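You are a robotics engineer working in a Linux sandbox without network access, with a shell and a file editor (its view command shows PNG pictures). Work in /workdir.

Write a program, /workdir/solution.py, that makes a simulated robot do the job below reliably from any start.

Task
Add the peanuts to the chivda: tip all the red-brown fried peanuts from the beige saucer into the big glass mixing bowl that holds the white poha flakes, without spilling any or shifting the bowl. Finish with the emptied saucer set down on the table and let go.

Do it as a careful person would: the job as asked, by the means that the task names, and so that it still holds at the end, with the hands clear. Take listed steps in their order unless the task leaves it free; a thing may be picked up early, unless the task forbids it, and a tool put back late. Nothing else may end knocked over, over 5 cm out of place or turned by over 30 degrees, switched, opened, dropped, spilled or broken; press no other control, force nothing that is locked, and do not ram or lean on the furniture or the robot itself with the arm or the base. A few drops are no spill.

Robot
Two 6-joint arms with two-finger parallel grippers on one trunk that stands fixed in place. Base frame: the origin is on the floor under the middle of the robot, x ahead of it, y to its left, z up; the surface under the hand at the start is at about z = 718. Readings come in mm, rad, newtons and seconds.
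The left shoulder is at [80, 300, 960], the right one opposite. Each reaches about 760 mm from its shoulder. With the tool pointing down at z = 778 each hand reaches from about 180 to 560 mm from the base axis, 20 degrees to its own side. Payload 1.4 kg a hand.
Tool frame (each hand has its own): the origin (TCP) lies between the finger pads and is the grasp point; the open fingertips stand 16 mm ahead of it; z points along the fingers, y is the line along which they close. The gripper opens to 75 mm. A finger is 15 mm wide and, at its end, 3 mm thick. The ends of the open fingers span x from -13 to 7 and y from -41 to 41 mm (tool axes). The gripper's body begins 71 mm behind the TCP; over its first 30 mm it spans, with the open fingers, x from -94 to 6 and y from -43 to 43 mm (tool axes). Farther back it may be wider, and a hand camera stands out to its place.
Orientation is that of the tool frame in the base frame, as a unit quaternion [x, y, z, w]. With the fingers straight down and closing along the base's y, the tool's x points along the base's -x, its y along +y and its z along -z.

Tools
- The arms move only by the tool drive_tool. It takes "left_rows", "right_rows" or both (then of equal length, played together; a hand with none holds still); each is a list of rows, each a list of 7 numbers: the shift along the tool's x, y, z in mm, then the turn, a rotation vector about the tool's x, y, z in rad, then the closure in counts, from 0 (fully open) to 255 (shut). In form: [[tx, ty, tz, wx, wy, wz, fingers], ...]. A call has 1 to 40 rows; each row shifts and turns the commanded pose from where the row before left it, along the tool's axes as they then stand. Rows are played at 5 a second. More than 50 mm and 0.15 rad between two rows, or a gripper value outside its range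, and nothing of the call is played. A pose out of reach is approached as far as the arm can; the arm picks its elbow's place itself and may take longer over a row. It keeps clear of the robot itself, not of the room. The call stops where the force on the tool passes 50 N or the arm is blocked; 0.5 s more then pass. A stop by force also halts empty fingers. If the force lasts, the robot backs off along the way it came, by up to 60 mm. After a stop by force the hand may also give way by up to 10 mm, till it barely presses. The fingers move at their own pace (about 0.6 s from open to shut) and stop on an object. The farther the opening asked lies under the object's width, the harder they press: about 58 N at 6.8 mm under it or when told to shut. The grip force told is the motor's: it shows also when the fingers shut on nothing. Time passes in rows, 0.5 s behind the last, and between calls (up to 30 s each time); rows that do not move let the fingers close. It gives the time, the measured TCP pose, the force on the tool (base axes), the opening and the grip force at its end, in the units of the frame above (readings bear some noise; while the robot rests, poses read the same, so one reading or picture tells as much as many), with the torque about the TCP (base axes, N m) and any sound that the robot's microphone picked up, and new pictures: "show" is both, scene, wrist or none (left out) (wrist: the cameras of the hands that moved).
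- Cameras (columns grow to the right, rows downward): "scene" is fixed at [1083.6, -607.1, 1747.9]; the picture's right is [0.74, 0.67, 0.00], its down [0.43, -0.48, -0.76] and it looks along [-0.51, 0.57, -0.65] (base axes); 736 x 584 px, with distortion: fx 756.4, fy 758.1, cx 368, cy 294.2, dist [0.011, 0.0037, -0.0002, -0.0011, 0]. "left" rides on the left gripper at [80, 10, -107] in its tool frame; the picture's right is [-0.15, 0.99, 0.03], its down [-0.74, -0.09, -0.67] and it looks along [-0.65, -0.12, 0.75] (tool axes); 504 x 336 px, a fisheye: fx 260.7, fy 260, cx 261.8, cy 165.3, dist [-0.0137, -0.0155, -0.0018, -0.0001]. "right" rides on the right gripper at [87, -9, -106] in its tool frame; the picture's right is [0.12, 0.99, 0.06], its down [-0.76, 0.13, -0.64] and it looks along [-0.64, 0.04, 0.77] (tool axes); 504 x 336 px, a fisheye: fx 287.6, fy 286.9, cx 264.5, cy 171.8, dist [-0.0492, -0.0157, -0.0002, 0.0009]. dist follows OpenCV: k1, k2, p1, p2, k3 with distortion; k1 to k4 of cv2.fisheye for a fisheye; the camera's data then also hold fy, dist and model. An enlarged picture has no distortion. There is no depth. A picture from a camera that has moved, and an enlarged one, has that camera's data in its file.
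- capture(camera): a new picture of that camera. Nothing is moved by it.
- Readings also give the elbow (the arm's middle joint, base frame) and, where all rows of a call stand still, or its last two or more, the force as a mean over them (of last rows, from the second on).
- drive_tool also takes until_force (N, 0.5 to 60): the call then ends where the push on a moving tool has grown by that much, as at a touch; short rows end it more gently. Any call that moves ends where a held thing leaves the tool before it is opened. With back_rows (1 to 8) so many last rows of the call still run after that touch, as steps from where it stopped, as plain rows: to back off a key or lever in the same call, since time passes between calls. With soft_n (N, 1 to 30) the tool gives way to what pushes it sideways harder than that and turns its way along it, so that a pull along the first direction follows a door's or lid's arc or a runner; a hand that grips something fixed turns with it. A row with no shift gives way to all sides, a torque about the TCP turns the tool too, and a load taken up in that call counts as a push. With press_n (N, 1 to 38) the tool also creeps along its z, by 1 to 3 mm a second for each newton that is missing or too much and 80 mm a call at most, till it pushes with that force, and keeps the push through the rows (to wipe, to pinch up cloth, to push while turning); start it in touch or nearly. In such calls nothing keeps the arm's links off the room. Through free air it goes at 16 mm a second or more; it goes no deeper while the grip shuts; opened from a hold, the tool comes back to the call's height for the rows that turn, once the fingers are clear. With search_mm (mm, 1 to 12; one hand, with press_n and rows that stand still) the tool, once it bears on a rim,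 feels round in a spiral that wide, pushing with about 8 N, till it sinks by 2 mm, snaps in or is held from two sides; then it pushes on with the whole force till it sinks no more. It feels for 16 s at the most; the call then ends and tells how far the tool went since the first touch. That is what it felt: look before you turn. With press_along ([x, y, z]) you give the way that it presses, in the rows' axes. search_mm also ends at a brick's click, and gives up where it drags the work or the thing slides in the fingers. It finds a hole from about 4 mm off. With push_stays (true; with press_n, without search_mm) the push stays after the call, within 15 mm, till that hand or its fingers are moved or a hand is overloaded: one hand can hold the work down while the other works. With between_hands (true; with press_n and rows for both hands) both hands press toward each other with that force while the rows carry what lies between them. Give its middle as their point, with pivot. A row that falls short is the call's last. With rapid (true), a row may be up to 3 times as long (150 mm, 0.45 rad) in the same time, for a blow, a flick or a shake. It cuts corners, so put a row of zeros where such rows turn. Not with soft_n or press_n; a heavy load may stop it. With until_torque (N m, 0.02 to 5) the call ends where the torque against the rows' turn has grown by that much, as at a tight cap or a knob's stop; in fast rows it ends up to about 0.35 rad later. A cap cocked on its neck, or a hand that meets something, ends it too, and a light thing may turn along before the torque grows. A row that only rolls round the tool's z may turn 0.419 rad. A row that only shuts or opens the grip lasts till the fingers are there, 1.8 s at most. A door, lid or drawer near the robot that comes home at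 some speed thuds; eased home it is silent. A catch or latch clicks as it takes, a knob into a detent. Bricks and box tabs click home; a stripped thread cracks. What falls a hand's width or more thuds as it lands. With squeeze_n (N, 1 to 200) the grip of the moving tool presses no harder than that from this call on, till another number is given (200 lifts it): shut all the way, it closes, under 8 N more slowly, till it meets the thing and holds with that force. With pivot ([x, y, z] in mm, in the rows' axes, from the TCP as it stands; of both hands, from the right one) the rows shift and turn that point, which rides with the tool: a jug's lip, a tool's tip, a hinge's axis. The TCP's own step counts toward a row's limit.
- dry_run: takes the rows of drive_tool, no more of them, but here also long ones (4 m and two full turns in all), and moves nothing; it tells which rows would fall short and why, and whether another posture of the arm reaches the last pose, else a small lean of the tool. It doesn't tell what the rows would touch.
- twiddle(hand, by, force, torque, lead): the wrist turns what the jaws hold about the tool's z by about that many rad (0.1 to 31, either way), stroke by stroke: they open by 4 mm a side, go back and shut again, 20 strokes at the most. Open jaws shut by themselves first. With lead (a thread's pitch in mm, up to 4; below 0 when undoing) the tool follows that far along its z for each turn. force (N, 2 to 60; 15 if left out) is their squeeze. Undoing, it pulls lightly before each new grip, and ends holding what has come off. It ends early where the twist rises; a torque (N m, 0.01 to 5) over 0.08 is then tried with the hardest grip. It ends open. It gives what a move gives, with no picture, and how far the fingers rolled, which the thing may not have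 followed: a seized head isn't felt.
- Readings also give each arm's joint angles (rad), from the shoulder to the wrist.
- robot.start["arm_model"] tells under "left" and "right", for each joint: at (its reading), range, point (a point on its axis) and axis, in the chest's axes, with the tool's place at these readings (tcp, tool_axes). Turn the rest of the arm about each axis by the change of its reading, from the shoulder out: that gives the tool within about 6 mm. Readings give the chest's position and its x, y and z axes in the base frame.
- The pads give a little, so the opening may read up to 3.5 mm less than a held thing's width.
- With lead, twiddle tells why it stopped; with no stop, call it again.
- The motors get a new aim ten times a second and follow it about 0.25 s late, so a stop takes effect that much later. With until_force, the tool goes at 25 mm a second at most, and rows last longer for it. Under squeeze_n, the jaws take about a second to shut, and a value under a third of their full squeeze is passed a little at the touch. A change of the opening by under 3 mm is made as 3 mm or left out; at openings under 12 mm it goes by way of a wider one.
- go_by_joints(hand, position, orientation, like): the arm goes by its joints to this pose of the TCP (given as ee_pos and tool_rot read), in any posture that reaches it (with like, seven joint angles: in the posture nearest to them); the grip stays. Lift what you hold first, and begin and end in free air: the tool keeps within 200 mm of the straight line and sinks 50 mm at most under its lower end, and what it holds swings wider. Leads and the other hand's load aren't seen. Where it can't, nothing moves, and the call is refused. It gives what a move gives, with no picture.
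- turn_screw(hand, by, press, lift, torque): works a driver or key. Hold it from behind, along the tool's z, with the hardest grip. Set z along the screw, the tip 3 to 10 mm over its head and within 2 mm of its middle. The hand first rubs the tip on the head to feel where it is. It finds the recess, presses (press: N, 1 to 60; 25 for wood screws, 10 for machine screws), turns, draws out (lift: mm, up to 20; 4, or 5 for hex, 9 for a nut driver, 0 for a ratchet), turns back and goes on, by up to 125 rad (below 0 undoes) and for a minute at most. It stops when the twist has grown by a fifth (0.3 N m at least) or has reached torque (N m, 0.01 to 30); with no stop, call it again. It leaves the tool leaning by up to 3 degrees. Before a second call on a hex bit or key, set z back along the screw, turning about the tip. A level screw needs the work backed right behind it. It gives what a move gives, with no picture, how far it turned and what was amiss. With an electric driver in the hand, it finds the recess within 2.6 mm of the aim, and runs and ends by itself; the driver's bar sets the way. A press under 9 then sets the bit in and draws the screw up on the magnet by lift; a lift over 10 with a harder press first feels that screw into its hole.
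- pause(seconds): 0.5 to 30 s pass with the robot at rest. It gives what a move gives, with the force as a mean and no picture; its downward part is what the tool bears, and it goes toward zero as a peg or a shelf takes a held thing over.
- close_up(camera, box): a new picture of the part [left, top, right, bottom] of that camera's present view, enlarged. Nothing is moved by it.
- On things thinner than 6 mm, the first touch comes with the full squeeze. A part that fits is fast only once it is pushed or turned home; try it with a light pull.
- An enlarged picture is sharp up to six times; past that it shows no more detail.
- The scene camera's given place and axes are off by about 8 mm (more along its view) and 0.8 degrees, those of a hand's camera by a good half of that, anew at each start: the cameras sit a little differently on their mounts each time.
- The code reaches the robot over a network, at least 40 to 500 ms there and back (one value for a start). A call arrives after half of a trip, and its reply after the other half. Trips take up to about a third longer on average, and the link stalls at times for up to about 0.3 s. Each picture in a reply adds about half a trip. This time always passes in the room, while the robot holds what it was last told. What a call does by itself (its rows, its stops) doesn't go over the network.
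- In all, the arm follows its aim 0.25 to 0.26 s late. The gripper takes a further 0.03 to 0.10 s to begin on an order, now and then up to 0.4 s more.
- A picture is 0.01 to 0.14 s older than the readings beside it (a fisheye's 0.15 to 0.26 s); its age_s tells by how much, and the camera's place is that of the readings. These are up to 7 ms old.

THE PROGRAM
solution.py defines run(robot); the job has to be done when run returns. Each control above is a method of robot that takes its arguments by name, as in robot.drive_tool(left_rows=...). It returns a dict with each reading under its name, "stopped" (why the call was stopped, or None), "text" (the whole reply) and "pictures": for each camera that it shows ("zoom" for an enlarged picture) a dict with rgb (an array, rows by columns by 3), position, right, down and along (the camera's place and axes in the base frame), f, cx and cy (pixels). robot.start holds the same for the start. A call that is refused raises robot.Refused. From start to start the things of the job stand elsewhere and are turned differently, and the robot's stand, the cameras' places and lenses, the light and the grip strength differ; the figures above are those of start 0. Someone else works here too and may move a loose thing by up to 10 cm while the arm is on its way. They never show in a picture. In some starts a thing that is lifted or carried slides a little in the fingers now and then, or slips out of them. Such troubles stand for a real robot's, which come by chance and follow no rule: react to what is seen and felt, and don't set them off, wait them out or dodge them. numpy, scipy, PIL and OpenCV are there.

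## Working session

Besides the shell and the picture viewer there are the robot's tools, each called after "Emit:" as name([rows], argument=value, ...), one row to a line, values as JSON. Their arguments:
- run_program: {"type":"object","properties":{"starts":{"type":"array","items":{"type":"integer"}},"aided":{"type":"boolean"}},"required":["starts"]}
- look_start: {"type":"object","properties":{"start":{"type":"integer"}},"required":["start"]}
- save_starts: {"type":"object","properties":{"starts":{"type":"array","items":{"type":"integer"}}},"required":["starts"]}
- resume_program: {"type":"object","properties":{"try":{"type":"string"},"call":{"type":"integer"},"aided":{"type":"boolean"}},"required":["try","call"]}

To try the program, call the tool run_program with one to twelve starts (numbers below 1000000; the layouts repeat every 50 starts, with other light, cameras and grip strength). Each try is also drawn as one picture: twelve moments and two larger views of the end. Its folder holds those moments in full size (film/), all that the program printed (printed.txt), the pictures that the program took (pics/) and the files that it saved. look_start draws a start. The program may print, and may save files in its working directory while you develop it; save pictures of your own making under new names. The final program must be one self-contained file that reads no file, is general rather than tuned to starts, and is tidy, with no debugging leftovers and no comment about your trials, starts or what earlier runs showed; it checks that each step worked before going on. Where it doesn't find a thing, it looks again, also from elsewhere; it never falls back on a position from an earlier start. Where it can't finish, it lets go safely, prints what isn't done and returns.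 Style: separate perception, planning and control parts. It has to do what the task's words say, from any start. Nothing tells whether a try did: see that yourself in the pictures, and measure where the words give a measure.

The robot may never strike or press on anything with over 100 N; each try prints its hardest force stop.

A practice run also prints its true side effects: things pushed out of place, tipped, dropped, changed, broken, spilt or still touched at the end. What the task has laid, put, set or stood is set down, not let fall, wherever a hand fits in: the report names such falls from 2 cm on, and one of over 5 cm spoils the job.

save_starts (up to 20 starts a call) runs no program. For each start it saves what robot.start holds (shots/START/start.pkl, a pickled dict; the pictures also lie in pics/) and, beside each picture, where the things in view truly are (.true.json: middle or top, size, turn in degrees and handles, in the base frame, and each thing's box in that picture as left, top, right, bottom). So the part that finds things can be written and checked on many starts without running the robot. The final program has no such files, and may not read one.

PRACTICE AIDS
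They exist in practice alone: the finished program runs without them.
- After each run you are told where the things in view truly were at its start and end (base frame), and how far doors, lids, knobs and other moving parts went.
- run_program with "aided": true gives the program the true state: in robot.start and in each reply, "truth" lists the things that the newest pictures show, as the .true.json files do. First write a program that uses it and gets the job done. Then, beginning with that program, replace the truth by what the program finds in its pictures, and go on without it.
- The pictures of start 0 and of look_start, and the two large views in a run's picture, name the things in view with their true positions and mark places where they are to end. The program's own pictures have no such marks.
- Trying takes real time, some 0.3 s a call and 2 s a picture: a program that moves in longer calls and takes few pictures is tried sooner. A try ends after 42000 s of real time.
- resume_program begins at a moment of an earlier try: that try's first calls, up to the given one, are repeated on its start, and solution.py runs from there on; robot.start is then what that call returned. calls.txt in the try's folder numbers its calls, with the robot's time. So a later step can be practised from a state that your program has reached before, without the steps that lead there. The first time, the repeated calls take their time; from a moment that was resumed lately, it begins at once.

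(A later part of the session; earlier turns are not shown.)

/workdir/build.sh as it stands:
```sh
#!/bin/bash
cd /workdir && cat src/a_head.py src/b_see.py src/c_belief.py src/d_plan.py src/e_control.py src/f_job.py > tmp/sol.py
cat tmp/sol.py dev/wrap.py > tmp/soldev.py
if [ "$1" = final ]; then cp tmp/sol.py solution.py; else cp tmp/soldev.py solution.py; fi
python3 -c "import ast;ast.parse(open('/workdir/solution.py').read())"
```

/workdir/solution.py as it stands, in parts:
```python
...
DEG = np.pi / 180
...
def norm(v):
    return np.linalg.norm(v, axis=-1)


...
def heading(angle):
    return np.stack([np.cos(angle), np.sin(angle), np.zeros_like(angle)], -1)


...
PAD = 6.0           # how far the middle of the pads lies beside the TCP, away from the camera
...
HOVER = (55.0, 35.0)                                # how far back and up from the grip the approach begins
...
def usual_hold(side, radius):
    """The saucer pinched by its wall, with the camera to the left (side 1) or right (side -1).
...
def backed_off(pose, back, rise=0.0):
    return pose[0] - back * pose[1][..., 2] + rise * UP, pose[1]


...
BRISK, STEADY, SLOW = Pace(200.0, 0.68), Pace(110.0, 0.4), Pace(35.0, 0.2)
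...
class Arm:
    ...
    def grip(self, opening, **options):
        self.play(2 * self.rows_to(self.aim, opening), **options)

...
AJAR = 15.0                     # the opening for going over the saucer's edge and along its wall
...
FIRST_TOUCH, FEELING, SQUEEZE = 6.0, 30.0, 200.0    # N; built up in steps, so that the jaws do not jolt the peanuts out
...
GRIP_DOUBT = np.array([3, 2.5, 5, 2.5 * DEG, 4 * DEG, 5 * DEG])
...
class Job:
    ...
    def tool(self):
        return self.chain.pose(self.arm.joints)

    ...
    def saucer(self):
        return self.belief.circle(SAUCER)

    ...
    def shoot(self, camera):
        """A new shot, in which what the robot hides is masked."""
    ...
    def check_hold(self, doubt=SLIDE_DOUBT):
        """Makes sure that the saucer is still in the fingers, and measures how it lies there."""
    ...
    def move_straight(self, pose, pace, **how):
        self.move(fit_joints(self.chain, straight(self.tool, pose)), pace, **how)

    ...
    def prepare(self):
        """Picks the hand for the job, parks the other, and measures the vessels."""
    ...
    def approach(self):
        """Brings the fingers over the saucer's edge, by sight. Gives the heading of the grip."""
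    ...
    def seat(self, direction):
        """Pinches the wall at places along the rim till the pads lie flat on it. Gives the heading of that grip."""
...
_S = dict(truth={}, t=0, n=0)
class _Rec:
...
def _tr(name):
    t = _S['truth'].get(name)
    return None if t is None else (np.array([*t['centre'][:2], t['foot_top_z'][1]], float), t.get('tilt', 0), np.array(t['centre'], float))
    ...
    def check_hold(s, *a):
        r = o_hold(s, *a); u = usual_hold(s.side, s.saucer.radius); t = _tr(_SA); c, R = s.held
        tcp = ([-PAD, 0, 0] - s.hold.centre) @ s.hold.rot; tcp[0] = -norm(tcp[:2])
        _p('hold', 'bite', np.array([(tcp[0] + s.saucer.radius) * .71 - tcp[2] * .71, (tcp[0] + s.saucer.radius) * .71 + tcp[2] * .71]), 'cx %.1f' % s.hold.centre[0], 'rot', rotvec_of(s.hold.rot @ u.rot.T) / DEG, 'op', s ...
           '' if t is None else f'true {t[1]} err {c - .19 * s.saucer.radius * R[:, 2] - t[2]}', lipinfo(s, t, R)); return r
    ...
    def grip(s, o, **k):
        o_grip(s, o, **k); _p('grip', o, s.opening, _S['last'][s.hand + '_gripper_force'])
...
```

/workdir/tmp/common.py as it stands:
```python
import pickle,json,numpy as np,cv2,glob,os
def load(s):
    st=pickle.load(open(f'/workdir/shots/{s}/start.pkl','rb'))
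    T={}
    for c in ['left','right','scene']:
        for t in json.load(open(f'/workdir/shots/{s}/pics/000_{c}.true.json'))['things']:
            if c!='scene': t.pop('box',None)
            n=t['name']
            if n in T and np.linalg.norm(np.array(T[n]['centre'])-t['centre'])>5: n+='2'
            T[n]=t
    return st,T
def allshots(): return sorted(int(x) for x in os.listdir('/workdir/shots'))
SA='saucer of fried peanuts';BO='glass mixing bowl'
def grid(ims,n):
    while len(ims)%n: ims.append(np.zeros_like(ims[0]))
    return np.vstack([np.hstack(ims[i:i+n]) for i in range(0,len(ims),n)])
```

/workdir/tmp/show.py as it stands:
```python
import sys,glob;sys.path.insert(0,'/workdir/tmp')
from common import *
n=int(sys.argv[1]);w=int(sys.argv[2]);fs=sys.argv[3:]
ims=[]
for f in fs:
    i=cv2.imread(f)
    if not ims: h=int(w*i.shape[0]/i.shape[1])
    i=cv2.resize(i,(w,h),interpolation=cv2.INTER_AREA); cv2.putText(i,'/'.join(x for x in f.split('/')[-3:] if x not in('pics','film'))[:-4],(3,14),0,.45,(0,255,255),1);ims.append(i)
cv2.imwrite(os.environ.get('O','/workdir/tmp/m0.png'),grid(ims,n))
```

```bash
cd /workdir && cat > dev/griptest.py <<'EOF'

def _run(robot):
    global SQUEEZE
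    job = Job(robot); job.prepare(); o = globals()['plan_grip']; SQUEEZE = 30.0
    try:
      for dh in (0, 22, -15, 40):
        globals()['plan_grip'] = lambda *a: (lambda g: g._replace(heading=g.heading + job.side * dh * DEG))(o(*a))
        try:
            direction = job.seat(job.approach()); o0 = job.arm.opening
            job.arm.grip(7.0); o1 = job.arm.opening
            job.shoot(job.arm.hand); c0 = _tr(_SA)[2]; p0 = job.tool
            job.move_straight(backed_off(job.tool, -7.0), SLOW, free=False); e = (job.tool[0] - p0[0]) @ job.tool[1] * [1, job.side, 1]
            job.shoot(job.arm.hand); c1 = _tr(_SA)[2]
            job.arm.grip(0.0, squeeze_n=6.0); o2 = job.arm.opening; job.arm.grip(0.0, squeeze_n=30.0); o3 = job.arm.opening
            if o3 < o0 + 0.5: job.arm.grip(0.0, squeeze_n=200.0)
            job.hold = usual_hold(job.side, job.saucer.radius); job.hold = job.hold._replace(centre=job.hold.centre - [0, 0, 7]); job.check_hold(GRIP_DOUBT)
            tcp = ([-PAD, 0, 0] - job.hold.centre) @ job.hold.rot
            print('G', _S['n'], 'op', o0, o1, o2, o3, job.arm.opening, 'went', e, 'drag %.0f' % ((c1 - c0) @ heading(direction)), 'tilt', _tr(_SA)[1], 'bite %.0f' % ((job.saucer.radius - norm(tcp[:2]) - tcp[2]) * .71))
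        except Setback as e: print('G Setback', e)
        job.hold = None; job.arm.grip(9.0); job.move_straight(backed_off(job.tool, 8), SLOW, free=False); job.arm.grip(AJAR); job.move_straight(backed_off(job.tool, HOVER[0]), SLOW, load=0.0)
    finally: globals()['plan_grip'] = o
EOF
./build.sh; cat dev/griptest.py >> solution.py
```

```text
(no output)
```

Emit:
run_program(starts=[13,18,26,10,31,22], aided=true)

```text
start 13: the program ran to its end; ended at 235 s after 195 calls; force stops 0; side effects: none; picture: runs/051_start13/film.png
truly, at the start (base frame, mm): saucer of fried peanuts middle [371.0, -83.0, 753.0], turned 67.0 degrees; glass mixing bowl middle [682.0, 178.0, 804.0], turned -29.0 degrees; saucer of chana dal middle [538.0, 457.0, 750.0], turned -90.0 degrees; spoon middle [586.0, -247.0, 748.0], turned 1.0 degrees; teaspoon middle [621.0, -316.0, 746.0], turned 18.0 degrees; napkin middle [627.0, -439.0, 741.0], its own corners [[524.0, -352.0, 740.0], [525.0, -358.0, 741.0], [531.0, -356.0, 742.0], [534.0, -353.0, 744.0]], 26% lying open; steel snack bowl middle [447.0, 577.0, 760.0], turned -99.0 degrees; round wooden board middle [660.0, 177.0, 752.0], turned -85.0 degrees; openwork place mat middle [680.0, 181.0, 740.0], turned -85.0 degrees; flowered plate middle [638.0, -83.0, 751.0], turned -57.0 degrees; salt cup middle [723.0, -225.0, 750.0], turned -59.0 degrees; artificial fir tree middle [762.0, 335.0, 823.0], turned -85.0 degrees; steel snack bowl middle [621.0, 581.0, 760.0], turned -63.0 degrees; kitchen scale tare button middle [409.0, 688.0, 758.0], slid to -0.0 (shut 0.0, open 2.0); turmeric cup middle [782.0, -347.0, 750.0], turned -141.0 degrees; chilli cup middle [758.0, -157.0, 750.0], turned -37.0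 degrees
truly, at the end (base frame, mm): saucer of fried peanuts middle [392.0, -74.0, 753.0], turned 84.0 degrees; glass mixing bowl middle [682.0, 178.0, 804.0], turned -29.0 degrees; flowered plate middle [638.0, -83.0, 751.0], turned -57.0 degrees; round wooden board middle [660.0, 177.0, 752.0], turned -85.0 degrees; openwork place mat middle [680.0, 181.0, 740.0], turned -85.0 degrees; spoon middle [586.0, -247.0, 748.0], turned 1.0 degrees; artificial spider plant middle [780.0, -11.0, 834.0], turned -85.0 degrees; chilli cup middle [758.0, -157.0, 750.0], turned -37.0 degrees; salt cup middle [723.0, -225.0, 750.0], turned -59.0 degrees; teaspoon middle [621.0, -316.0, 746.0], turned 18.0 degrees; artificial parsley plant middle [845.0, 61.0, 808.0], turned -85.0 degrees
truly, parts that move: kitchen scale tare button slides from 0 (shut) to 2 (open) mm: -0 at the start, -0 to -0 on the way, -0 at the end
                                                                                                                                                                                                                                                                                                                                                                                                                                                                                                                                                                                                                                                                                                                                                                                                                                                                                                                                                                                                                                                                                                                                                                                                                                                                                                                                                                                                                                                                                                                           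                                                                                                                                                                                                                                                                                                                                                                                                                                                                                                                                                                                                                                                                                                                                                                                                                                                                                                                                                                                                                                                               end 234.8

start 18: the program ran to its end; ended at 214 s after 162 calls; force stops 0; side effects: none; picture: runs/051_start18/film.png
truly, at the start (base frame, mm): saucer of fried peanuts middle [332.0, -89.0, 823.0], turned 111.0 degrees; glass mixing bowl middle [715.0, 70.0, 879.0], turned -84.0 degrees; saucer of chana dal middle [569.0, 387.0, 819.0], turned -63.0 degrees; spoon middle [566.0, -357.0, 817.0], turned -30.0 degrees; steel snack bowl middle [536.0, 532.0, 830.0], turned -39.0 degrees; flowered plate middle [661.0, -200.0, 820.0], turned -61.0 degrees; teaspoon middle [647.0, -464.0, 816.0], turned 6.0 degrees; napkin middle [621.0, -596.0, 810.0], its own corners [[514.0, -491.0, 808.0], [514.0, -498.0, 810.0], [521.0, -496.0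, 811.0], [525.0, -493.0, 812.0]], 26% lying open; round wooden board middle [706.0, 87.0, 821.0], turned -89.0 degrees; kitchen scale tare button middle [519.0, 661.0, 828.0], slid to -0.0 (shut 0.0, open 2.0); steel snack bowl middle [709.0, 525.0, 830.0], turned -46.0 degrees; salt cup middle [772.0, -426.0, 820.0], turned -126.0 degrees; openwork place mat middle [729.0, 90.0, 809.0], turned -89.0 degrees; chilli cup middle [823.0, -320.0, 820.0], turned -121.0 degrees; artificial fir tree middle [831.0, 255.0, 898.0], turned -89.0 degrees; artificial spider plant middle [824.0, -132.0, 907.0], turned -89.0 degrees
truly, at the end (base frame, mm): saucer of fried peanuts middle [345.0, -97.0, 823.0], turned 119.0 degrees; glass mixing bowl middle [715.0, 70.0, 879.0], turned -84.0 degrees; round wooden board middle [706.0, 87.0, 821.0], turned -89.0 degrees; flowered plate middle [661.0, -200.0, 820.0], turned -61.0 degrees; openwork place mat middle [729.0, 90.0, 809.0], turned -89.0 degrees; spoon middle [566.0, -357.0, 817.0], turned -30.0 degrees; saucer of chana dal middle [569.0, 387.0, 819.0], turned -63.0 degrees; artificial spider plant middle [824.0, -132.0, 907.0], turned -89.0 degrees; teaspoon middle [647.0, -464.0, 816.0], turned 6.0 degrees
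truly, parts that move: kitchen scale tare button slides from 0 (shut) to 2 (open) mm: -0 at the start, -0 to -0 on the way, -0 at the end
                                                                                                                                                                                                                                                                                                                                                                                                                                                                                                                                                                                                                                                                                                                                                                                                                                                                                                                                                                                                                                                                                                                                                                                                                                                                                                                                                                                                                                                                                                                                                                                                                                                                                                                                                                                                                                                                                                                                                                                                                                                                                                                                                                                                                                                                                                                                                     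                                                                                                                                                                                                                                     end 214.0

start 26: the program ran to its end; ended at 177 s after 130 calls; force stops 0; side effects: none; picture: runs/051_start26/film.png
truly, at the start (base frame, mm): saucer of fried peanuts middle [391.0, -52.0, 828.0], turned 135.0 degrees; glass mixing bowl middle [757.0, 130.0, 884.0], turned -22.0 degrees; saucer of chana dal middle [563.0, 430.0, 825.0], turned -109.0 degrees; spoon middle [641.0, -329.0, 823.0], turned 41.0 degrees; teaspoon middle [681.0, -405.0, 821.0], turned 13.0 degrees; steel snack bowl middle [556.0, 603.0, 835.0], turned -121.0 degrees; flowered plate middle [711.0, -141.0, 825.0], turned -56.0 degrees; round wooden board middle [727.0, 146.0, 827.0], turned -84.0 degrees; openwork place mat middle [749.0, 152.0, 814.0], turned -84.0 degrees; steel snack bowl middle [676.0, 571.0, 835.0], turned -64.0 degrees; napkin middle [710.0, -535.0, 815.0], its own corners [[594.0, -442.0, 814.0], [595.0, -449.0, 815.0], [602.0, -446.0, 816.0], [605.0, -443.0, 817.0]], 26% lying open; kitchen scale tare button middle [499.0, 705.0, 833.0], slid to -0.0 (shut 0.0, open 2.0); artificial fir tree middle [834.0, 324.0, 899.0], turned -84.0 degrees
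truly, at the end (base frame, mm): saucer of fried peanuts middle [393.0, -56.0, 828.0], turned 136.0 degrees; glass mixing bowl middle [757.0, 130.0, 884.0], turned -22.0 degrees; round wooden board middle [727.0, 146.0, 827.0], turned -84.0 degrees; flowered plate middle [711.0, -141.0, 825.0], turned -56.0 degrees; openwork place mat middle [749.0, 152.0, 814.0], turned -84.0 degrees; saucer of chana dal middle [563.0, 430.0, 825.0], turned -109.0 degrees; spoon middle [641.0, -329.0, 823.0], turned 41.0 degrees
truly, parts that move: kitchen scale tare button slides from 0 (shut) to 2 (open) mm: -0 at the start, -0 to -0 on the way, -0 at the end
                                                                                                                                                                                                                                                                                                                                                                                                                                                                                                                                                                                                                                                                                                                                                                                                                                                                                                                                                                                                                                                                                                                                                                                                                                                                                                                                                                                                                                                                                                                                                                                                                                                                                                                                                                                                           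                                                                                                                                                                                                                                                                                                                                                                                                                                                                                                                                                                                                                                                                                                                                                                               end 176.9

start 10: the program ran to its end; ended at 241 s after 151 calls; force stops 0; side effects: none; picture: runs/051_start10/film.png
truly, at the start (base frame, mm): saucer of fried peanuts middle [414.0, -81.0, 862.0], turned -46.0 degrees; glass mixing bowl middle [818.0, 256.0, 920.0], turned 145.0 degrees; napkin middle [690.0, -426.0, 849.0], its own corners [[585.0, -313.0, 847.0], [585.0, -320.0, 849.0], [593.0, -318.0, 850.0], [597.0, -315.0, 851.0]], 26% lying open; spoon middle [687.0, -169.0, 857.0], turned -3.0 degrees; teaspoon middle [727.0, -256.0, 855.0], turned -31.0 degrees; round wooden board middle [813.0, 269.0, 861.0], turned -92.0 degrees; saucer of chana dal middle [702.0, 595.0, 859.0], turned -45.0 degrees; salt cup middle [833.0, -239.0, 859.0], turned -100.0 degrees; openwork place mat middle [836.0, 271.0, 848.0], turned -92.0 degrees
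truly, at the end (base frame, mm): saucer of fried peanuts middle [415.0, -89.0, 862.0], turned -52.0 degrees; glass mixing bowl middle [818.0, 256.0, 920.0], turned 145.0 degrees; spoon middle [687.0, -169.0, 857.0], turned -3.0 degrees; napkin middle [690.0, -426.0, 849.0], its own corners [[585.0, -313.0, 847.0], [585.0, -320.0, 849.0], [593.0, -318.0, 850.0], [597.0, -315.0, 851.0]], 26% lying open
                                                                                                                                                                                                                                                                                                                                                                                                                                                                                                                                                                                                                                                                                                                                                                                                                                                                                                                                                                                                                                                                                                                                                                                                                                                                                                                                                                                                                                                                                                                                                                                                                                                                                                                                                                                                                                                                                                                                                                                                                                                                         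                                                                                                                                                                                                                                                                                                                                                                                                                                                                                                                 end 240.8

start 31: the program ran to its end; ended at 193 s after 131 calls; force stops 0; side effects: spilled 1 ml, and the words allow no drop; picture: runs/051_start31/film.png
truly, at the start (base frame, mm): saucer of fried peanuts middle [312.0, -212.0, 743.0], turned -62.0 degrees; glass mixing bowl middle [665.0, 36.0, 793.0], turned -87.0 degrees; saucer of chana dal middle [519.0, 388.0, 740.0], turned -60.0 degrees; spoon middle [537.0, -347.0, 737.0], turned 16.0 degrees; teaspoon middle [553.0, -407.0, 736.0], turned -3.0 degrees; flowered plate middle [597.0, -184.0, 740.0], turned -61.0 degrees; steel snack bowl middle [517.0, 534.0, 749.0], turned -63.0 degrees; napkin middle [560.0, -545.0, 731.0], its own corners [[462.0, -450.0, 730.0], [461.0, -456.0, 731.0], [469.0, -454.0, 732.0], [472.0, -451.0, 733.0]], 26% lying open; salt cup middle [678.0, -398.0, 740.0], turned -52.0 degrees; steel snack bowl middle [648.0, 483.0, 749.0], turned -69.0 degrees; round wooden board middle [638.0, 78.0, 741.0], turned -89.0 degrees; chilli cup middle [722.0, -253.0, 740.0], turned -47.0 degrees; kitchen scale tare button middle [465.0, 637.0, 747.0], slid to -0.0 (shut 0.0, open 2.0); artificial fir tree middle [753.0, 232.0, 811.0], turned -89.0 degrees; openwork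 place mat middle [659.0, 81.0, 730.0], turned -89.0 degrees; artificial spider plant middle [746.0, -121.0, 824.0], turned -89.0 degrees
truly, at the end (base frame, mm): saucer of fried peanuts middle [316.0, -210.0, 743.0], turned -63.0 degrees; glass mixing bowl middle [665.0, 36.0, 793.0], turned -87.0 degrees; spoon middle [537.0, -347.0, 737.0], turned 16.0 degrees; teaspoon middle [553.0, -407.0, 736.0], turned -3.0 degrees; flowered plate middle [597.0, -184.0, 740.0], turned -61.0 degrees; napkin middle [560.0, -545.0, 731.0], its own corners [[462.0, -450.0, 730.0], [461.0, -456.0, 731.0], [469.0, -454.0, 732.0], [472.0, -451.0, 733.0]], 26% lying open; salt cup middle [678.0, -398.0, 740.0], turned -52.0 degrees; chilli cup middle [722.0, -253.0, 740.0], turned -47.0 degrees; saucer of chana dal middle [519.0, 388.0, 740.0], turned -60.0 degrees; artificial spider plant middle [746.0, -121.0, 824.0], turned -89.0 degrees
truly, parts that move: kitchen scale tare button slides from 0 (shut) to 2 (open) mm: -0 at the start, -0 to -0 on the way, -0 at the end
                                                                                                                                                                                                                                                                                                                                                                                                                                                                                                                                                                                                                                                                                                                                                                                                                                                                                                                                                                                                                                                                                                                                                                                                                                                                                                                                                                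                                                                                                                                                                                                                                                                                                                                                                                                                                                                                                                                                                                                                                                                                                                                                                                                                                                                                                                                                                                                                                                                                                                                                                                                                          end 193.2

start 22: the program ran to its end; ended at 210 s after 124 calls; force stops 0; side effects: none; picture: runs/051_start22/film.png
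truly, at the start (base frame, mm): saucer of fried peanuts middle [348.0, -149.0, 760.0], turned 66.0 degrees; glass mixing bowl middle [687.0, 138.0, 810.0], turned 6.0 degrees; saucer of chana dal middle [528.0, 440.0, 757.0], turned -121.0 degrees; teaspoon middle [632.0, -327.0, 753.0], turned 4.0 degrees; spoon middle [621.0, -249.0, 755.0], turned 2.0 degrees; napkin middle [630.0, -449.0, 748.0], its own corners [[530.0, -359.0, 747.0], [530.0, -365.0, 748.0], [537.0, -362.0, 749.0], [540.0, -360.0, 750.0]], 26% lying open; steel snack bowl middle [501.0, 599.0, 767.0], turned -91.0 degrees; round wooden board middle [683.0, 169.0, 758.0], turned -87.0 degrees; flowered plate middle [653.0, -91.0, 757.0], turned -59.0 degrees; openwork place mat middle [703.0, 173.0, 747.0], turned -87.0 degrees; salt cup middle [754.0, -289.0, 757.0], turned -47.0 degrees; steel snack bowl middle [673.0, 554.0, 767.0], turned -94.0 degrees; artificial fir tree middle [790.0, 325.0, 827.0], turned -87.0 degrees; chilli cup middle [790.0, -195.0, 757.0], turned -80.0 degrees; kitchen scale tare button middle [512.0, 700.0, 764.0], slid to -0.0 (shut 0.0, open 2.0)
truly, at the end (base frame, mm): saucer of fried peanuts middle [360.0, -146.0, 760.0], turned 78.0 degrees; glass mixing bowl middle [687.0, 138.0, 810.0], turned 6.0 degrees; flowered plate middle [653.0, -91.0, 757.0], turned -59.0 degrees; spoon middle [621.0, -249.0, 755.0], turned 2.0 degrees; round wooden board middle [683.0, 169.0, 758.0], turned -87.0 degrees; teaspoon middle [632.0, -327.0, 753.0], turned 4.0 degrees; artificial spider plant middle [797.0, -24.0, 838.0], turned -87.0 degrees; openwork place mat middle [703.0, 173.0, 747.0], turned -87.0 degrees; chilli cup middle [790.0, -195.0, 757.0], turned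 -80.0 degrees; salt cup middle [754.0, -289.0, 757.0], turned -47.0 degrees
truly, parts that move: kitchen scale tare button slides from 0 (shut) to 2 (open) mm: -0 at the start, -0 to -0 on the way, -0 at the end
                                                                                                                                                                                                                                                                                                                                                                                                                                                                                                                                                                                                                                                                                                                                                                                                                                                                                                                                                                                                                                                                                                                                                                                                                                                                                                                                                                                                                                                                                                                                                                                                                                                                                                                                                                                                                                                                                                                                                                                                                                                                                                                                                                                                                                                                        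                                                                                                                                                                                                                                                                                                                  end 210.2
```

```bash
cd /workdir && grep -H '^G\|Error' runs/051*/printed.txt | sed 's/runs.051_start//; s/.printed.txt//'
```

```text
10:G 29 op 4.0 6.2 4.7 4.7 4.7 went [-1.2  1.6  5.5] drag 1 tilt 3 bite 3
10:G 56 op 4.0 8.7 5.3 4.7 4.7 went [0.3 0.7 6.6] drag 0 tilt 2 bite 8
10:G 118 op 4.3 6.5 5.0 4.7 4.3 went [-0.7  2.1  5.1] drag 3 tilt 2 bite 7
10:G 147 op 4.3 7.1 5.3 5.0 5.0 went [-2.   2.2  4.8] drag 1 tilt 3 bite 9
13:G 60 op 3.8 8.0 4.6 4.2 4.2 went [-0.3  1.   5.1] drag 0 tilt 3 bite 8
13:G 112 op 4.2 6.5 4.2 4.2 3.8 went [-2.1  2.7  4.2] drag 3 tilt 2 bite 1
13:G 143 op 4.2 8.4 5.3 4.9 4.9 went [-2.1  1.   5.6] drag 0 tilt 4 bite 7
13:G 191 op 3.8 8.0 4.6 4.2 4.2 went [-2.8  2.1  3.4] drag 0 tilt 2 bite 1
18:G 30 op 4.2 6.4 4.4 4.2 4.0 went [-1.1  1.2  7. ] drag 1 tilt 3 bite 3
18:G 76 op 4.1 6.2 4.4 4.1 4.0 went [-1.1  1.8  4.2] drag 3 tilt 3 bite 8
18:G 128 op 4.0 6.1 4.6 4.3 4.0 went [-1.4  3.3  5.8] drag 3 tilt 3 bite 6
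18:G 158 op 4.3 6.7 4.7 4.6 4.3 went [-0.7  1.9  6.3] drag 0 tilt 2 bite 6
22:G 31 op 3.8 7.5 4.5 4.3 4.3 went [-0.5  2.5  6.8] drag 1 tilt 2 bite 9
22:G 56 op 3.8 7.5 4.9 4.5 4.5 went [-0.6  1.3  6.8] drag 0 tilt 3 bite 6
22:G 91 op 3.6 7.4 4.5 4.2 4.2 went [-1.1  1.8  6.6] drag 1 tilt 3 bite 9
22:G 120 op 4.4 7.7 5.3 4.9 4.9 went [-2.4  2.4  4.6] drag 2 tilt 2 bite 9
26:G 39 op 4.5 9.0 5.4 5.1 5.1 went [-1.5  1.8  6.8] drag 1 tilt 3 bite 9
26:G 80 op 3.8 7.8 4.8 4.5 4.5 went [-1.4  2.2  5.8] drag 0 tilt 3 bite 7
26:G 109 op 3.8 7.8 5.0 4.6 4.6 went [-0.6  1.6  5.9] drag 0 tilt 3 bite 11
26:G Setback the saucer was lost from sight on the way to it
31:G 39 op 4.0 8.2 5.0 4.6 4.6 went [1.4 1.4 6.3] drag 0 tilt 2 bite 6
31:G 74 op 4.0 7.6 5.0 4.6 4.6 went [0.6 1.4 7.9] drag 0 tilt 2 bite 6
31:G Setback the saucer is no longer where it was
31:G 127 op 3.6 7.3 4.6 4.3 4.3 went [1.2 1.6 6. ] drag 0 tilt 1 bite 6
```

```bash
cd /workdir && grep -v ' move ' runs/051_start31/printed.txt | cut -c1-150 | head -120; ls runs/051_start31/pics | grep png | tr '\n' ' '
```

```text
[  0   0.0] == prepare left 1 zero [0. 0. 0. 0. 0. 0.] cam [0. 0. 0.] F [0. 0. 0. 0. 0. 0.]
[  0   0.0] == survey left 1 zero [0. 0. 0. 0. 0. 0.] cam [0. 0. 0.] F [0. 0. 0. 0. 0. 0.]
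[  1   0.0] sees bowl scene True [666.4  40.6 841.8] r 81.2 [1.4 4.6 6.8] (0.99 0.99 d60 s3.7)
[  1   0.0] sees saucer scene True [ 326.  -193.8  759.5] r 67.3 [14.  18.2  3.5] (1.00 1.00 d60 s5.5)
[  3   5.0] sees bowl scene True [671.8  44.  837.8] r 80.8 [6.8 8.  2.8] (0.99 0.99 d0 s2.7) (0.99 0.99 d60 s2.7)
[  3   5.0] sees saucer scene True [ 329.5 -192.9  758.7] r 67.1 [17.5 19.1  2.7] (1.00 1.00 d0 s3.7) (1.00 1.00 d60 s3.7)
[  5   9.3] sees bowl right True [664.3  39.9 827.6] r 82.0 [-0.7  3.9 -7.4] (0.93 0.93 d0 s0.7) (0.93 0.93 d60 s0.2)
[  7  13.5] sees saucer right True [ 309.  -210.2  748.8] r 68.9 [-3.   1.8 -7.2] (0.96 1.00 d0 s1.0) (0.96 1.00 d60 s0.1)
[  7  13.5] == approach right 1 zero [-0.2  0.3 -0.   0.5 -0.1 -0. ] cam [-3.1 -1.4 -0.1] F [ 1.7  1.4 -4.7  0.9 -0.6  1.5]
[  8  15.7] grip 15.0 15.2 0.1
[ 11  21.5] sees saucer right True [ 308.8 -210.7  747.1] r 69.0 [-3.2  1.3 -8.9] (0.92 0.98 d0 s0.2) (0.92 0.98 d60 s0.1)
[ 13  26.0] sees saucer right True [ 309.5 -210.1  749.4] r 68.8 [-2.5  1.9 -6.6] (0.84 1.00 d0 s1.4) (0.84 1.00 d60 s0.1)
[ 15  27.9] sees saucer right True [ 309.7 -209.9  749.5] r 68.8 [-2.3  2.1 -6.5] (0.84 0.99 d0 s0.4) (0.84 0.99 d60 s0.1)
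[ 17  30.0] sees saucer right True [ 309.7 -210.   749.2] r 68.8 [-2.3  2.  -6.8] (0.86 1.00 d0 s0.6) (0.86 1.00 d60 s0.0)
[ 19  33.1] sees saucer right True [ 309.8 -209.6  749.8] r 68.8 [-2.2  2.4 -6.2] (0.82 0.99 d0 s3.7) (0.82 0.99 d60 s0.4)
[ 20  35.7] grip 0.0 5.3 7.5
[ 21  36.8] grip 0.0 5.0 30.5
[ 21  36.8] seat 5.0 step -6.0 off 5.6
[ 22  38.1] grip 15.0 14.9 0.1
[ 23  38.1] sees saucer right True [ 310.2 -208.6  749.6] r 68.8 [-1.8  2.4 -6.4] (0.82 1.00 d0 s1.0) (0.82 1.00 d60 s0.9)
[ 25  42.2] sees saucer right True [ 310.  -208.3  750.3] r 68.7 [-2.   2.7 -5.7] (0.82 1.00 d0 s0.8) (0.82 1.00 d60 s0.1)
[ 27  44.1] sees saucer right True [ 310.  -208.2  750.6] r 68.7 [-2.   2.8 -5.4] (0.82 1.00 d0 s0.3) (0.82 1.00 d60 s0.2)
[ 29  46.0] sees saucer right True [ 310.  -208.1  750.7] r 68.6 [-2.   2.9 -5.3] (0.80 0.97 d0 s0.1) (0.80 0.97 d60 s0.1)
[ 30  48.6] grip 0.0 4.3 7.2
[ 31  49.8] grip 0.0 4.0 30.2
[ 31  49.8] seat 4.0 step 0.0 off 2.5
[ 32  50.9] grip 0.0 4.0 29.6
[ 33  52.6] grip 7.0 8.2 1.1
[ 37  56.7] grip 0.0 5.0 7.4
[ 38  57.9] grip 0.0 4.6 30.3
[ 39  57.9] hold bite [6.2 0.7] cx -5.2 rot [-1.3  1.8  1.8] op 4.6 tilt 2.1 true 2 err [-3.4  2.5 -3.5] 
G 39 op 4.0 8.2 5.0 4.6 4.6 went [1.4 1.4 6.3] drag 0 tilt 2 bite 6
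[ 40  59.5] grip 9.0 9.2 0.0
[ 42  62.5] grip 15.0 15.5 0.1
[ 43  66.5] == approach right 1 zero [-0.1  0.   0.   0.8 -0.3  0.6] cam [-3.1 -1.6 -0.3] F [-0.6 -0.9 -1.3  2.3 -0.6 -0.6]
[ 44  67.6] grip 15.0 15.5 0.0
[ 48  73.6] sees saucer right True [ 311.9 -208.6  750.8] r 68.7 [-3.1  1.4 -5.2] (0.91 1.00 d0 s0.8) (0.91 1.00 d60 s0.3)
[ 50  77.9] sees saucer right True [ 312.2 -208.5  750.7] r 68.7 [-2.8  1.5 -5.3] (0.85 1.00 d0 s0.4) (0.85 1.00 d60 s0.3)
[ 52  81.0] sees saucer right True [ 312.3 -208.5  750.9] r 68.6 [-2.7  1.5 -5.1] (0.78 0.95 d0 s0.3) (0.78 0.95 d60 s0.2)
[ 54  82.8] sees saucer right True [ 312.4 -208.5  751. ] r 68.6 [-2.6  1.5 -5. ] (0.76 0.94 d0 s0.4) (0.76 0.94 d60 s0.4)
[ 56  85.0] sees saucer right True [ 312.4 -208.3  751. ] r 68.6 [-2.6  1.7 -5. ] (0.78 0.94 d0 s0.3) (0.78 0.94 d60 s0.1)
[ 57  87.4] grip 0.0 5.6 6.8
[ 58  88.5] grip 0.0 5.3 29.5
[ 58  88.5] seat 5.3 step -8.6 off 7.7
[ 59  89.8] grip 15.0 15.2 0.1
[ 60  89.8] sees saucer right True [ 312.6 -208.2  751. ] r 68.6 [-2.4  1.8 -5. ] (0.82 1.00 d0 s0.2) (0.82 1.00 d60 s0.2)
[ 62  92.8] sees saucer right True [ 312.7 -208.4  751. ] r 68.6 [-2.3  1.6 -5. ] (0.78 0.95 d0 s0.7) (0.78 0.95 d60 s0.0)
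[ 64  94.7] sees saucer right True [ 312.7 -208.5  751.1] r 68.6 [-2.3  1.5 -4.9] (0.78 0.95 d0 s0.1) (0.78 0.95 d60 s-0.0)
[ 65  97.3] grip 0.0 4.0 6.6
[ 66  98.4] grip 0.0 4.0 30.7
[ 66  98.4] seat 4.0 step 0.0 off 0.1
[ 67  99.5] grip 0.0 4.0 29.9
[ 68 100.7] grip 7.0 7.6 0.1
[ 72 104.9] grip 0.0 5.0 6.6
[ 73 106.0] grip 0.0 4.6 29.7
[ 74 106.0] hold bite [5.6 0.9] cx -5.9 rot [-1.8  1.6  1.6] op 4.6 tilt 2.6 true 2 err [-3.9  4.  -4.1] 
G 74 op 4.0 7.6 5.0 4.6 4.6 went [0.6 1.4 7.9] drag 0 tilt 2 bite 6
[ 75 107.8] grip 9.0 8.9 0.0
[ 77 110.8] grip 15.0 14.9 0.1
[ 78 114.7] == approach right 1 zero [-0.1  0.1 -0.1  0.9 -0.3  0.6] cam [-3.1 -1.6 -0.2] F [-0.1 -5.1  0.7  1.  -0.1  1.6]
[ 79 115.9] grip 15.0 14.9 0.1
[ 83 122.6] sees saucer right True [ 314.5 -209.2  751.3] r 68.5 [-2.5  0.8 -4.7] (0.91 0.99 d0 s0.6) (0.91 0.99 d60 s0.2)
[ 85 125.7] sees saucer right True [ 314.8 -208.9  751.2] r 68.5 [-2.2  1.1 -4.8] (0.79 0.98 d0 s0.4) (0.79 0.98 d60 s0.1)
G Setback the saucer is no longer where it was
[ 86 127.2] grip 9.0 9.9 0.0
[ 88 130.1] grip 15.0 14.9 0.1
[ 89 134.0] == approach right 1 zero [-0.2  0.1  0.   0.8 -0.3  0.6] cam [-3.1 -1.6 -0.3] F [  9.6  14.2  12.3 -34.9  -2.6  13.6]
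[ 90 135.1] grip 15.0 14.9 0.1
[ 93 140.8] sees saucer right True [ 314.8 -208.7  751.3] r 68.5 [-2.2  1.3 -4.7] (0.92 0.99 d0 s0.5) (0.92 0.99 d60 s0.4)
[ 95 145.1] sees saucer right True [ 314.7 -208.4  751.6] r 68.4 [-2.3  1.6 -4.4] (0.84 1.00 d0 s0.7) (0.84 1.00 d60 s0.2)
[ 97 147.0] sees saucer right True [ 314.8 -208.4  751.7] r 68.4 [-2.2  1.6 -4.3] (0.86 1.00 d0 s0.2) (0.86 1.00 d60 s0.2)
[ 99 149.1] sees saucer right True [ 314.9 -208.4  751.8] r 68.4 [-2.1  1.6 -4.2] (0.86 1.00 d0 s0.2) (0.86 1.00 d60 s0.1)
[101 152.2] sees saucer right True [ 314.6 -208.2  752.2] r 68.4 [-2.4  1.8 -3.8] (0.82 1.00 d0 s1.8) (0.82 1.00 d60 s0.2)
[103 154.1] sees saucer right True [ 314.5 -208.1  752.4] r 68.4 [-2.5  1.9 -3.6] (0.82 1.00 d0 s0.7) (0.82 1.00 d60 s0.1)
[104 156.7] grip 0.0 5.0 7.1
[105 157.8] grip 0.0 4.6 30.2
[105 157.8] seat 4.6 step 3.7 off 3.8
[106 159.1] grip 15.0 14.5 0.1
[107 159.1] sees saucer right True [ 313.7 -208.   752.5] r 68.4 [-2.3  2.  -3.5] (0.82 1.00 d0 s0.5) (0.82 1.00 d60 s0.5)
[109 163.4] sees saucer right True [ 314.1 -208.4  752.5] r 68.3 [-1.9  1.6 -3.5] (0.75 0.98 d0 s1.7) (0.75 0.98 d60 s0.4)
[111 165.3] sees saucer right True [ 314.1 -208.6  752.4] r 68.3 [-1.9  1.4 -3.6] (0.78 0.93 d0 s0.4) (0.78 0.93 d60 s0.1)
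[112 167.8] grip 0.0 5.6 7.4
[113 169.0] grip 0.0 5.0 30.2
[113 169.0] seat 5.0 step -7.5 off 6.9
[114 170.2] grip 15.0 15.2 0.0
[115 170.2] sees saucer right True [ 314.2 -208.9  752.4] r 68.3 [-1.8  2.1 -3.6] (0.78 0.95 d0 s0.3) (0.78 0.95 d60 s0.3)
[117 173.1] sees saucer right True [ 314.3 -208.8  752.5] r 68.3 [-1.7  2.2 -3.5] (0.82 0.98 d0 s0.3) (0.82 0.98 d60 s0.2)
[118 175.0] grip 0.0 4.0 17.4
[119 176.6] grip 0.0 3.6 31.6
[119 176.6] seat 3.6 step 0.0 off 0.9
[120 177.8] grip 0.0 3.6 32.0
[121 178.9] grip 7.0 7.3 0.0
[125 183.0] grip 0.0 4.6 7.4
[126 184.1] grip 0.0 4.3 30.8
[127 184.1] hold bite [5.6 1.6] cx -5.2 rot [-0.5  0.5  0.5] op 4.3 tilt 0.7 true 1 err [-3.3  1.6 -1.3] 
G 127 op 3.6 7.3 4.6 4.3 4.3 went [1.2 1.6 6. ] drag 0 tilt 1 bite 6
[128 186.2] grip 9.0 8.6 0.0
[130 189.3] grip 15.0 14.5 0.1
                                                                                                                                                      
000_left.png 000_right.png 000_scene.png 001_scene.png 003_scene.png 005_right.png 008_right.png 013_right.png 016_right.png 018_right.png 020_right.png 023_right.png 028_right.png 030_right.png 033_right.png 035_right.png 041_right.png 043_right.png 047_right.png 059_right.png 062_right.png 064_right.png 066_right.png 069_right.png 074_right.png 076_right.png 079_right.png 085_right.png 087_right.png 091_right.png 102_right.png 104_right.png 114_right.png 116_right.png 119_right.png 121_right.png 123_right.png 125_right.png 130_right.png 132_right.png 135_right.png 139_right.png 141_right.png 147_right.png 149_right.png 152_right.png 
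```

```bash
cd /workdir && printf 'def run(robot):\n    robot.pause(seconds=2)\n' > solution.py
```

```text
(no output)
```

Emit:
resume_program(try="051_start31", call=103)

```text
start 31: the program ran to its end; ended at 157 s after 1 calls; force stops 0; side effects: spilled 1 ml, and the words allow no drop; the hand isn't clear of peanut plate; picture: runs/052_start31/film.png
truly, at the start (base frame, mm): saucer of fried peanuts middle [312.0, -212.0, 743.0], turned -62.0 degrees; glass mixing bowl middle [665.0, 36.0, 793.0], turned -87.0 degrees; saucer of chana dal middle [519.0, 388.0, 740.0], turned -60.0 degrees; spoon middle [537.0, -347.0, 737.0], turned 16.0 degrees; teaspoon middle [553.0, -407.0, 736.0], turned -3.0 degrees; flowered plate middle [597.0, -184.0, 740.0], turned -61.0 degrees; steel snack bowl middle [517.0, 534.0, 749.0], turned -63.0 degrees; napkin middle [560.0, -545.0, 731.0], its own corners [[462.0, -450.0, 730.0], [461.0, -456.0, 731.0], [469.0, -454.0, 732.0], [472.0, -451.0, 733.0]], 26% lying open; salt cup middle [678.0, -398.0, 740.0], turned -52.0 degrees; steel snack bowl middle [648.0, 483.0, 749.0], turned -69.0 degrees; round wooden board middle [638.0, 78.0, 741.0], turned -89.0 degrees; chilli cup middle [722.0, -253.0, 740.0], turned -47.0 degrees; kitchen scale tare button middle [465.0, 637.0, 747.0], slid to -0.0 (shut 0.0, open 2.0); artificial fir tree middle [753.0, 232.0, 811.0], turned -89.0 degrees; openwork place mat middle [659.0, 81.0, 730.0], turned -89.0 degrees; artificial spider plant middle [746.0, -121.0, 824.0], turned -89.0 degrees
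truly, at the end (base frame, mm): saucer of fried peanuts middle [317.0, -210.0, 743.0], turned -66.0 degrees; glass mixing bowl middle [665.0, 36.0, 793.0], turned -87.0 degrees; spoon middle [537.0, -347.0, 737.0], turned 16.0 degrees; flowered plate middle [597.0, -184.0, 740.0], turned -61.0 degrees; teaspoon middle [553.0, -407.0, 736.0], turned -3.0 degrees; napkin middle [560.0, -545.0, 731.0], its own corners [[462.0, -450.0, 730.0], [461.0, -456.0, 731.0], [469.0, -454.0, 732.0], [472.0, -451.0, 733.0]], 26% lying open; salt cup middle [678.0, -398.0, 740.0], turned -52.0 degrees; chilli cup middle [722.0, -253.0, 740.0], turned -47.0 degrees; artificial spider plant middle [746.0, -121.0, 824.0], turned -89.0 degrees; saucer of chana dal middle [519.0, 388.0, 740.0], turned -60.0 degrees; round wooden board middle [638.0, 78.0, 741.0], turned -89.0 degrees
truly, parts that move: kitchen scale tare button slides from 0 (shut) to 2 (open) mm: -0 at the start, -0 to -0 on the way, -0 at the end
```

Emit:
resume_program(try="051_start31", call=68)

```text
start 31: the program ran to its end; ended at 103 s after 1 calls; force stops 0; side effects: spilled 1 ml, and the words allow no drop; the hand isn't clear of peanut plate; picture: runs/053_start31/film.png
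truly, at the start (base frame, mm): saucer of fried peanuts middle [312.0, -212.0, 743.0], turned -62.0 degrees; glass mixing bowl middle [665.0, 36.0, 793.0], turned -87.0 degrees; saucer of chana dal middle [519.0, 388.0, 740.0], turned -60.0 degrees; spoon middle [537.0, -347.0, 737.0], turned 16.0 degrees; teaspoon middle [553.0, -407.0, 736.0], turned -3.0 degrees; flowered plate middle [597.0, -184.0, 740.0], turned -61.0 degrees; steel snack bowl middle [517.0, 534.0, 749.0], turned -63.0 degrees; napkin middle [560.0, -545.0, 731.0], its own corners [[462.0, -450.0, 730.0], [461.0, -456.0, 731.0], [469.0, -454.0, 732.0], [472.0, -451.0, 733.0]], 26% lying open; salt cup middle [678.0, -398.0, 740.0], turned -52.0 degrees; steel snack bowl middle [648.0, 483.0, 749.0], turned -69.0 degrees; round wooden board middle [638.0, 78.0, 741.0], turned -89.0 degrees; chilli cup middle [722.0, -253.0, 740.0], turned -47.0 degrees; kitchen scale tare button middle [465.0, 637.0, 747.0], slid to -0.0 (shut 0.0, open 2.0); artificial fir tree middle [753.0, 232.0, 811.0], turned -89.0 degrees; openwork place mat middle [659.0, 81.0, 730.0], turned -89.0 degrees; artificial spider plant middle [746.0, -121.0, 824.0], turned -89.0 degrees
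truly, at the end (base frame, mm): saucer of fried peanuts middle [316.0, -211.0, 743.0], turned -64.0 degrees; glass mixing bowl middle [665.0, 36.0, 793.0], turned -87.0 degrees; spoon middle [537.0, -347.0, 737.0], turned 16.0 degrees; teaspoon middle [553.0, -407.0, 736.0], turned -3.0 degrees; flowered plate middle [597.0, -184.0, 740.0], turned -61.0 degrees; napkin middle [560.0, -545.0, 731.0], its own corners [[462.0, -450.0, 730.0], [461.0, -456.0, 731.0], [469.0, -454.0, 732.0], [472.0, -451.0, 733.0]], 26% lying open; salt cup middle [678.0, -398.0, 740.0], turned -52.0 degrees; chilli cup middle [722.0, -253.0, 740.0], turned -47.0 degrees; saucer of chana dal middle [519.0, 388.0, 740.0], turned -60.0 degrees; artificial spider plant middle [746.0, -121.0, 824.0], turned -89.0 degrees
truly, parts that move: kitchen scale tare button slides from 0 (shut) to 2 (open) mm: -0 at the start, -0 to -0 on the way, -0 at the end
```

Emit:
resume_program(try="051_start31", call=36)

```text
start 31: the program ran to its end; ended at 58 s after 1 calls; force stops 0; side effects: the hand isn't clear of peanut plate; picture: runs/054_start31/film.png
truly, at the start (base frame, mm): saucer of fried peanuts middle [312.0, -212.0, 743.0], turned -62.0 degrees; glass mixing bowl middle [665.0, 36.0, 793.0], turned -87.0 degrees; saucer of chana dal middle [519.0, 388.0, 740.0], turned -60.0 degrees; spoon middle [537.0, -347.0, 737.0], turned 16.0 degrees; teaspoon middle [553.0, -407.0, 736.0], turned -3.0 degrees; flowered plate middle [597.0, -184.0, 740.0], turned -61.0 degrees; steel snack bowl middle [517.0, 534.0, 749.0], turned -63.0 degrees; napkin middle [560.0, -545.0, 731.0], its own corners [[462.0, -450.0, 730.0], [461.0, -456.0, 731.0], [469.0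, -454.0, 732.0], [472.0, -451.0, 733.0]], 26% lying open; salt cup middle [678.0, -398.0, 740.0], turned -52.0 degrees; steel snack bowl middle [648.0, 483.0, 749.0], turned -69.0 degrees; round wooden board middle [638.0, 78.0, 741.0], turned -89.0 degrees; chilli cup middle [722.0, -253.0, 740.0], turned -47.0 degrees; kitchen scale tare button middle [465.0, 637.0, 747.0], slid to -0.0 (shut 0.0, open 2.0); artificial fir tree middle [753.0, 232.0, 811.0], turned -89.0 degrees; openwork place mat middle [659.0, 81.0, 730.0], turned -89.0 degrees; artificial spider plant middle [746.0, -121.0, 824.0], turned -89.0 degrees
truly, at the end (base frame, mm): saucer of fried peanuts middle [313.0, -211.0, 743.0], turned -63.0 degrees; glass mixing bowl middle [665.0, 36.0, 793.0], turned -87.0 degrees; spoon middle [537.0, -347.0, 737.0], turned 16.0 degrees; flowered plate middle [597.0, -184.0, 740.0], turned -61.0 degrees; teaspoon middle [553.0, -407.0, 736.0], turned -3.0 degrees; napkin middle [560.0, -545.0, 731.0], its own corners [[462.0, -450.0, 730.0], [461.0, -456.0, 731.0], [469.0, -454.0, 732.0], [472.0, -451.0, 733.0]], 26% lying open; salt cup middle [678.0, -398.0, 740.0], turned -52.0 degrees; chilli cup middle [722.0, -253.0, 740.0], turned -47.0 degrees; saucer of chana dal middle [519.0, 388.0, 740.0], turned -60.0 degrees; artificial spider plant middle [746.0, -121.0, 824.0], turned -89.0 degrees
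truly, parts that move: kitchen scale tare button slides from 0 (shut) to 2 (open) mm: -0 at the start, -0 to -0 on the way, -0 at the end
```

```bash
cd /workdir && python3 tmp/show.py 3 504 runs/051_start31/pics/{023,028,035,041,043,047,059,069,079}_right.png
```

```text
(no output)
```

View /workdir/tmp/m0.png

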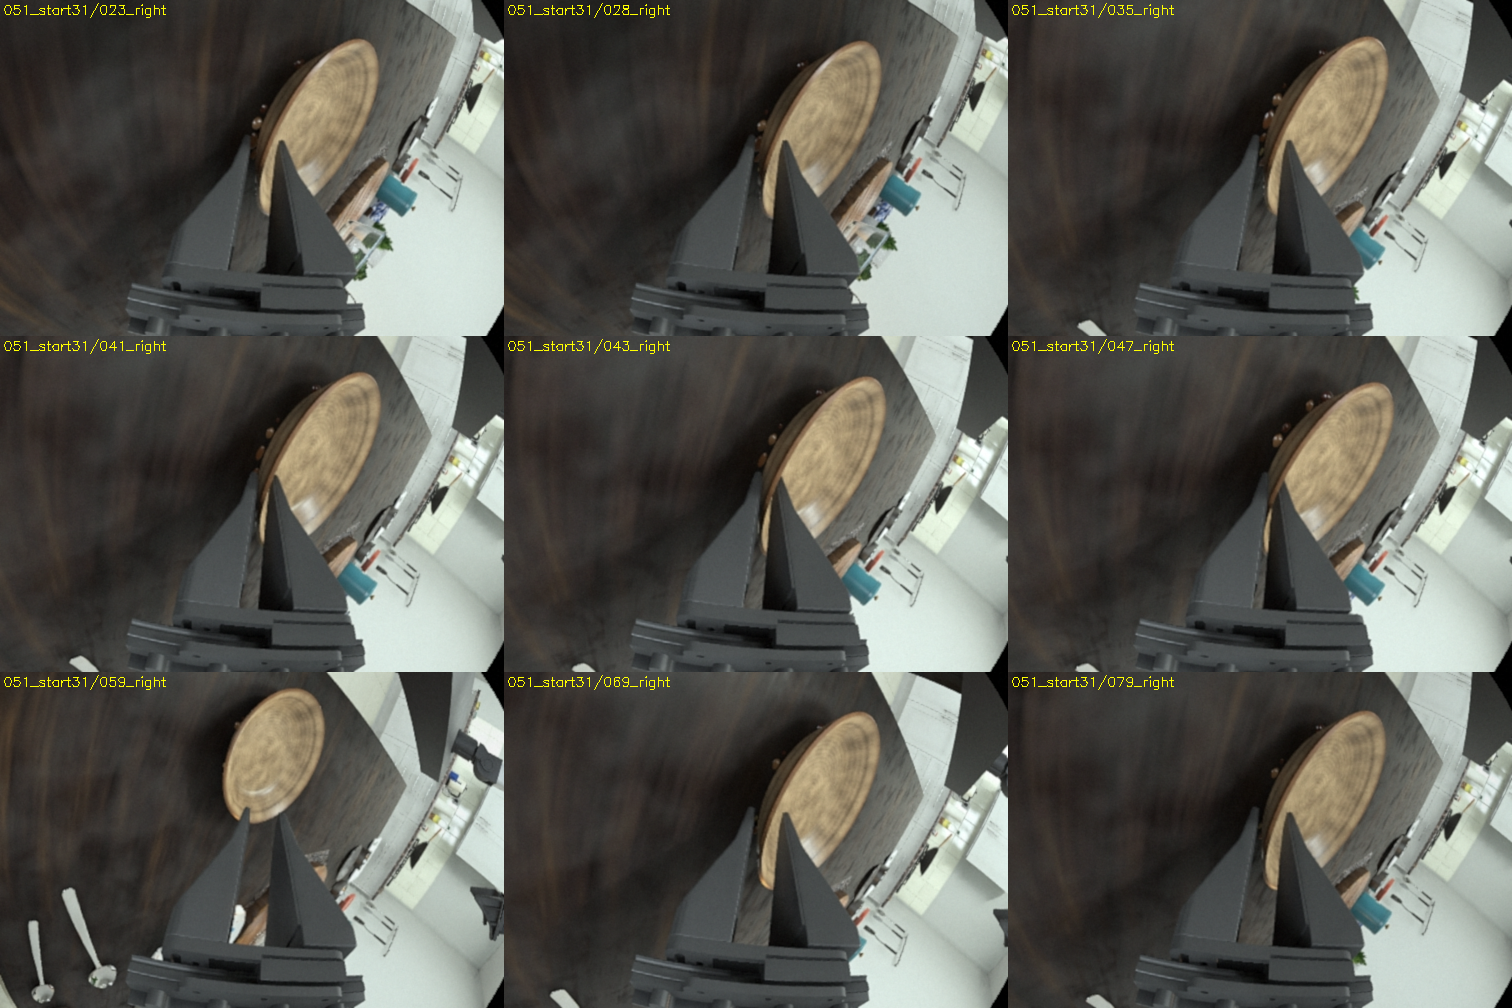

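Emit:
resume_program(try="051_start31", call=39)

```text
start 31: the program ran to its end; ended at 61 s after 1 calls; force stops 0; side effects: spilled 1 ml, and the words allow no drop; peanut plate is still touched; picture: runs/055_start31/film.png
truly, at the start (base frame, mm): saucer of fried peanuts middle [312.0, -212.0, 743.0], turned -62.0 degrees; glass mixing bowl middle [665.0, 36.0, 793.0], turned -87.0 degrees; saucer of chana dal middle [519.0, 388.0, 740.0], turned -60.0 degrees; spoon middle [537.0, -347.0, 737.0], turned 16.0 degrees; teaspoon middle [553.0, -407.0, 736.0], turned -3.0 degrees; flowered plate middle [597.0, -184.0, 740.0], turned -61.0 degrees; steel snack bowl middle [517.0, 534.0, 749.0], turned -63.0 degrees; napkin middle [560.0, -545.0, 731.0], its own corners [[462.0, -450.0, 730.0], [461.0, -456.0, 731.0], [469.0, -454.0, 732.0], [472.0, -451.0, 733.0]], 26% lying open; salt cup middle [678.0, -398.0, 740.0], turned -52.0 degrees; steel snack bowl middle [648.0, 483.0, 749.0], turned -69.0 degrees; round wooden board middle [638.0, 78.0, 741.0], turned -89.0 degrees; chilli cup middle [722.0, -253.0, 740.0], turned -47.0 degrees; kitchen scale tare button middle [465.0, 637.0, 747.0], slid to -0.0 (shut 0.0, open 2.0); artificial fir tree middle [753.0, 232.0, 811.0], turned -89.0 degrees; openwork place mat middle [659.0, 81.0, 730.0], turned -89.0 degrees; artificial spider plant middle [746.0, -121.0, 824.0], turned -89.0 degrees
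truly, at the end (base frame, mm): saucer of fried peanuts middle [315.0, -210.0, 744.0], turned -64.0 degrees; glass mixing bowl middle [665.0, 36.0, 793.0], turned -87.0 degrees; spoon middle [537.0, -347.0, 737.0], turned 16.0 degrees; flowered plate middle [597.0, -184.0, 740.0], turned -61.0 degrees; teaspoon middle [553.0, -407.0, 736.0], turned -3.0 degrees; napkin middle [560.0, -545.0, 731.0], its own corners [[462.0, -450.0, 730.0], [461.0, -456.0, 731.0], [469.0, -454.0, 732.0], [472.0, -451.0, 733.0]], 26% lying open; salt cup middle [678.0, -398.0, 740.0], turned -52.0 degrees; chilli cup middle [722.0, -253.0, 740.0], turned -47.0 degrees; saucer of chana dal middle [519.0, 388.0, 740.0], turned -60.0 degrees; artificial spider plant middle [746.0, -121.0, 824.0], turned -89.0 degrees
truly, parts that move: kitchen scale tare button slides from 0 (shut) to 2 (open) mm: -0 at the start, -0 to -0 on the way, -0 at the end
```

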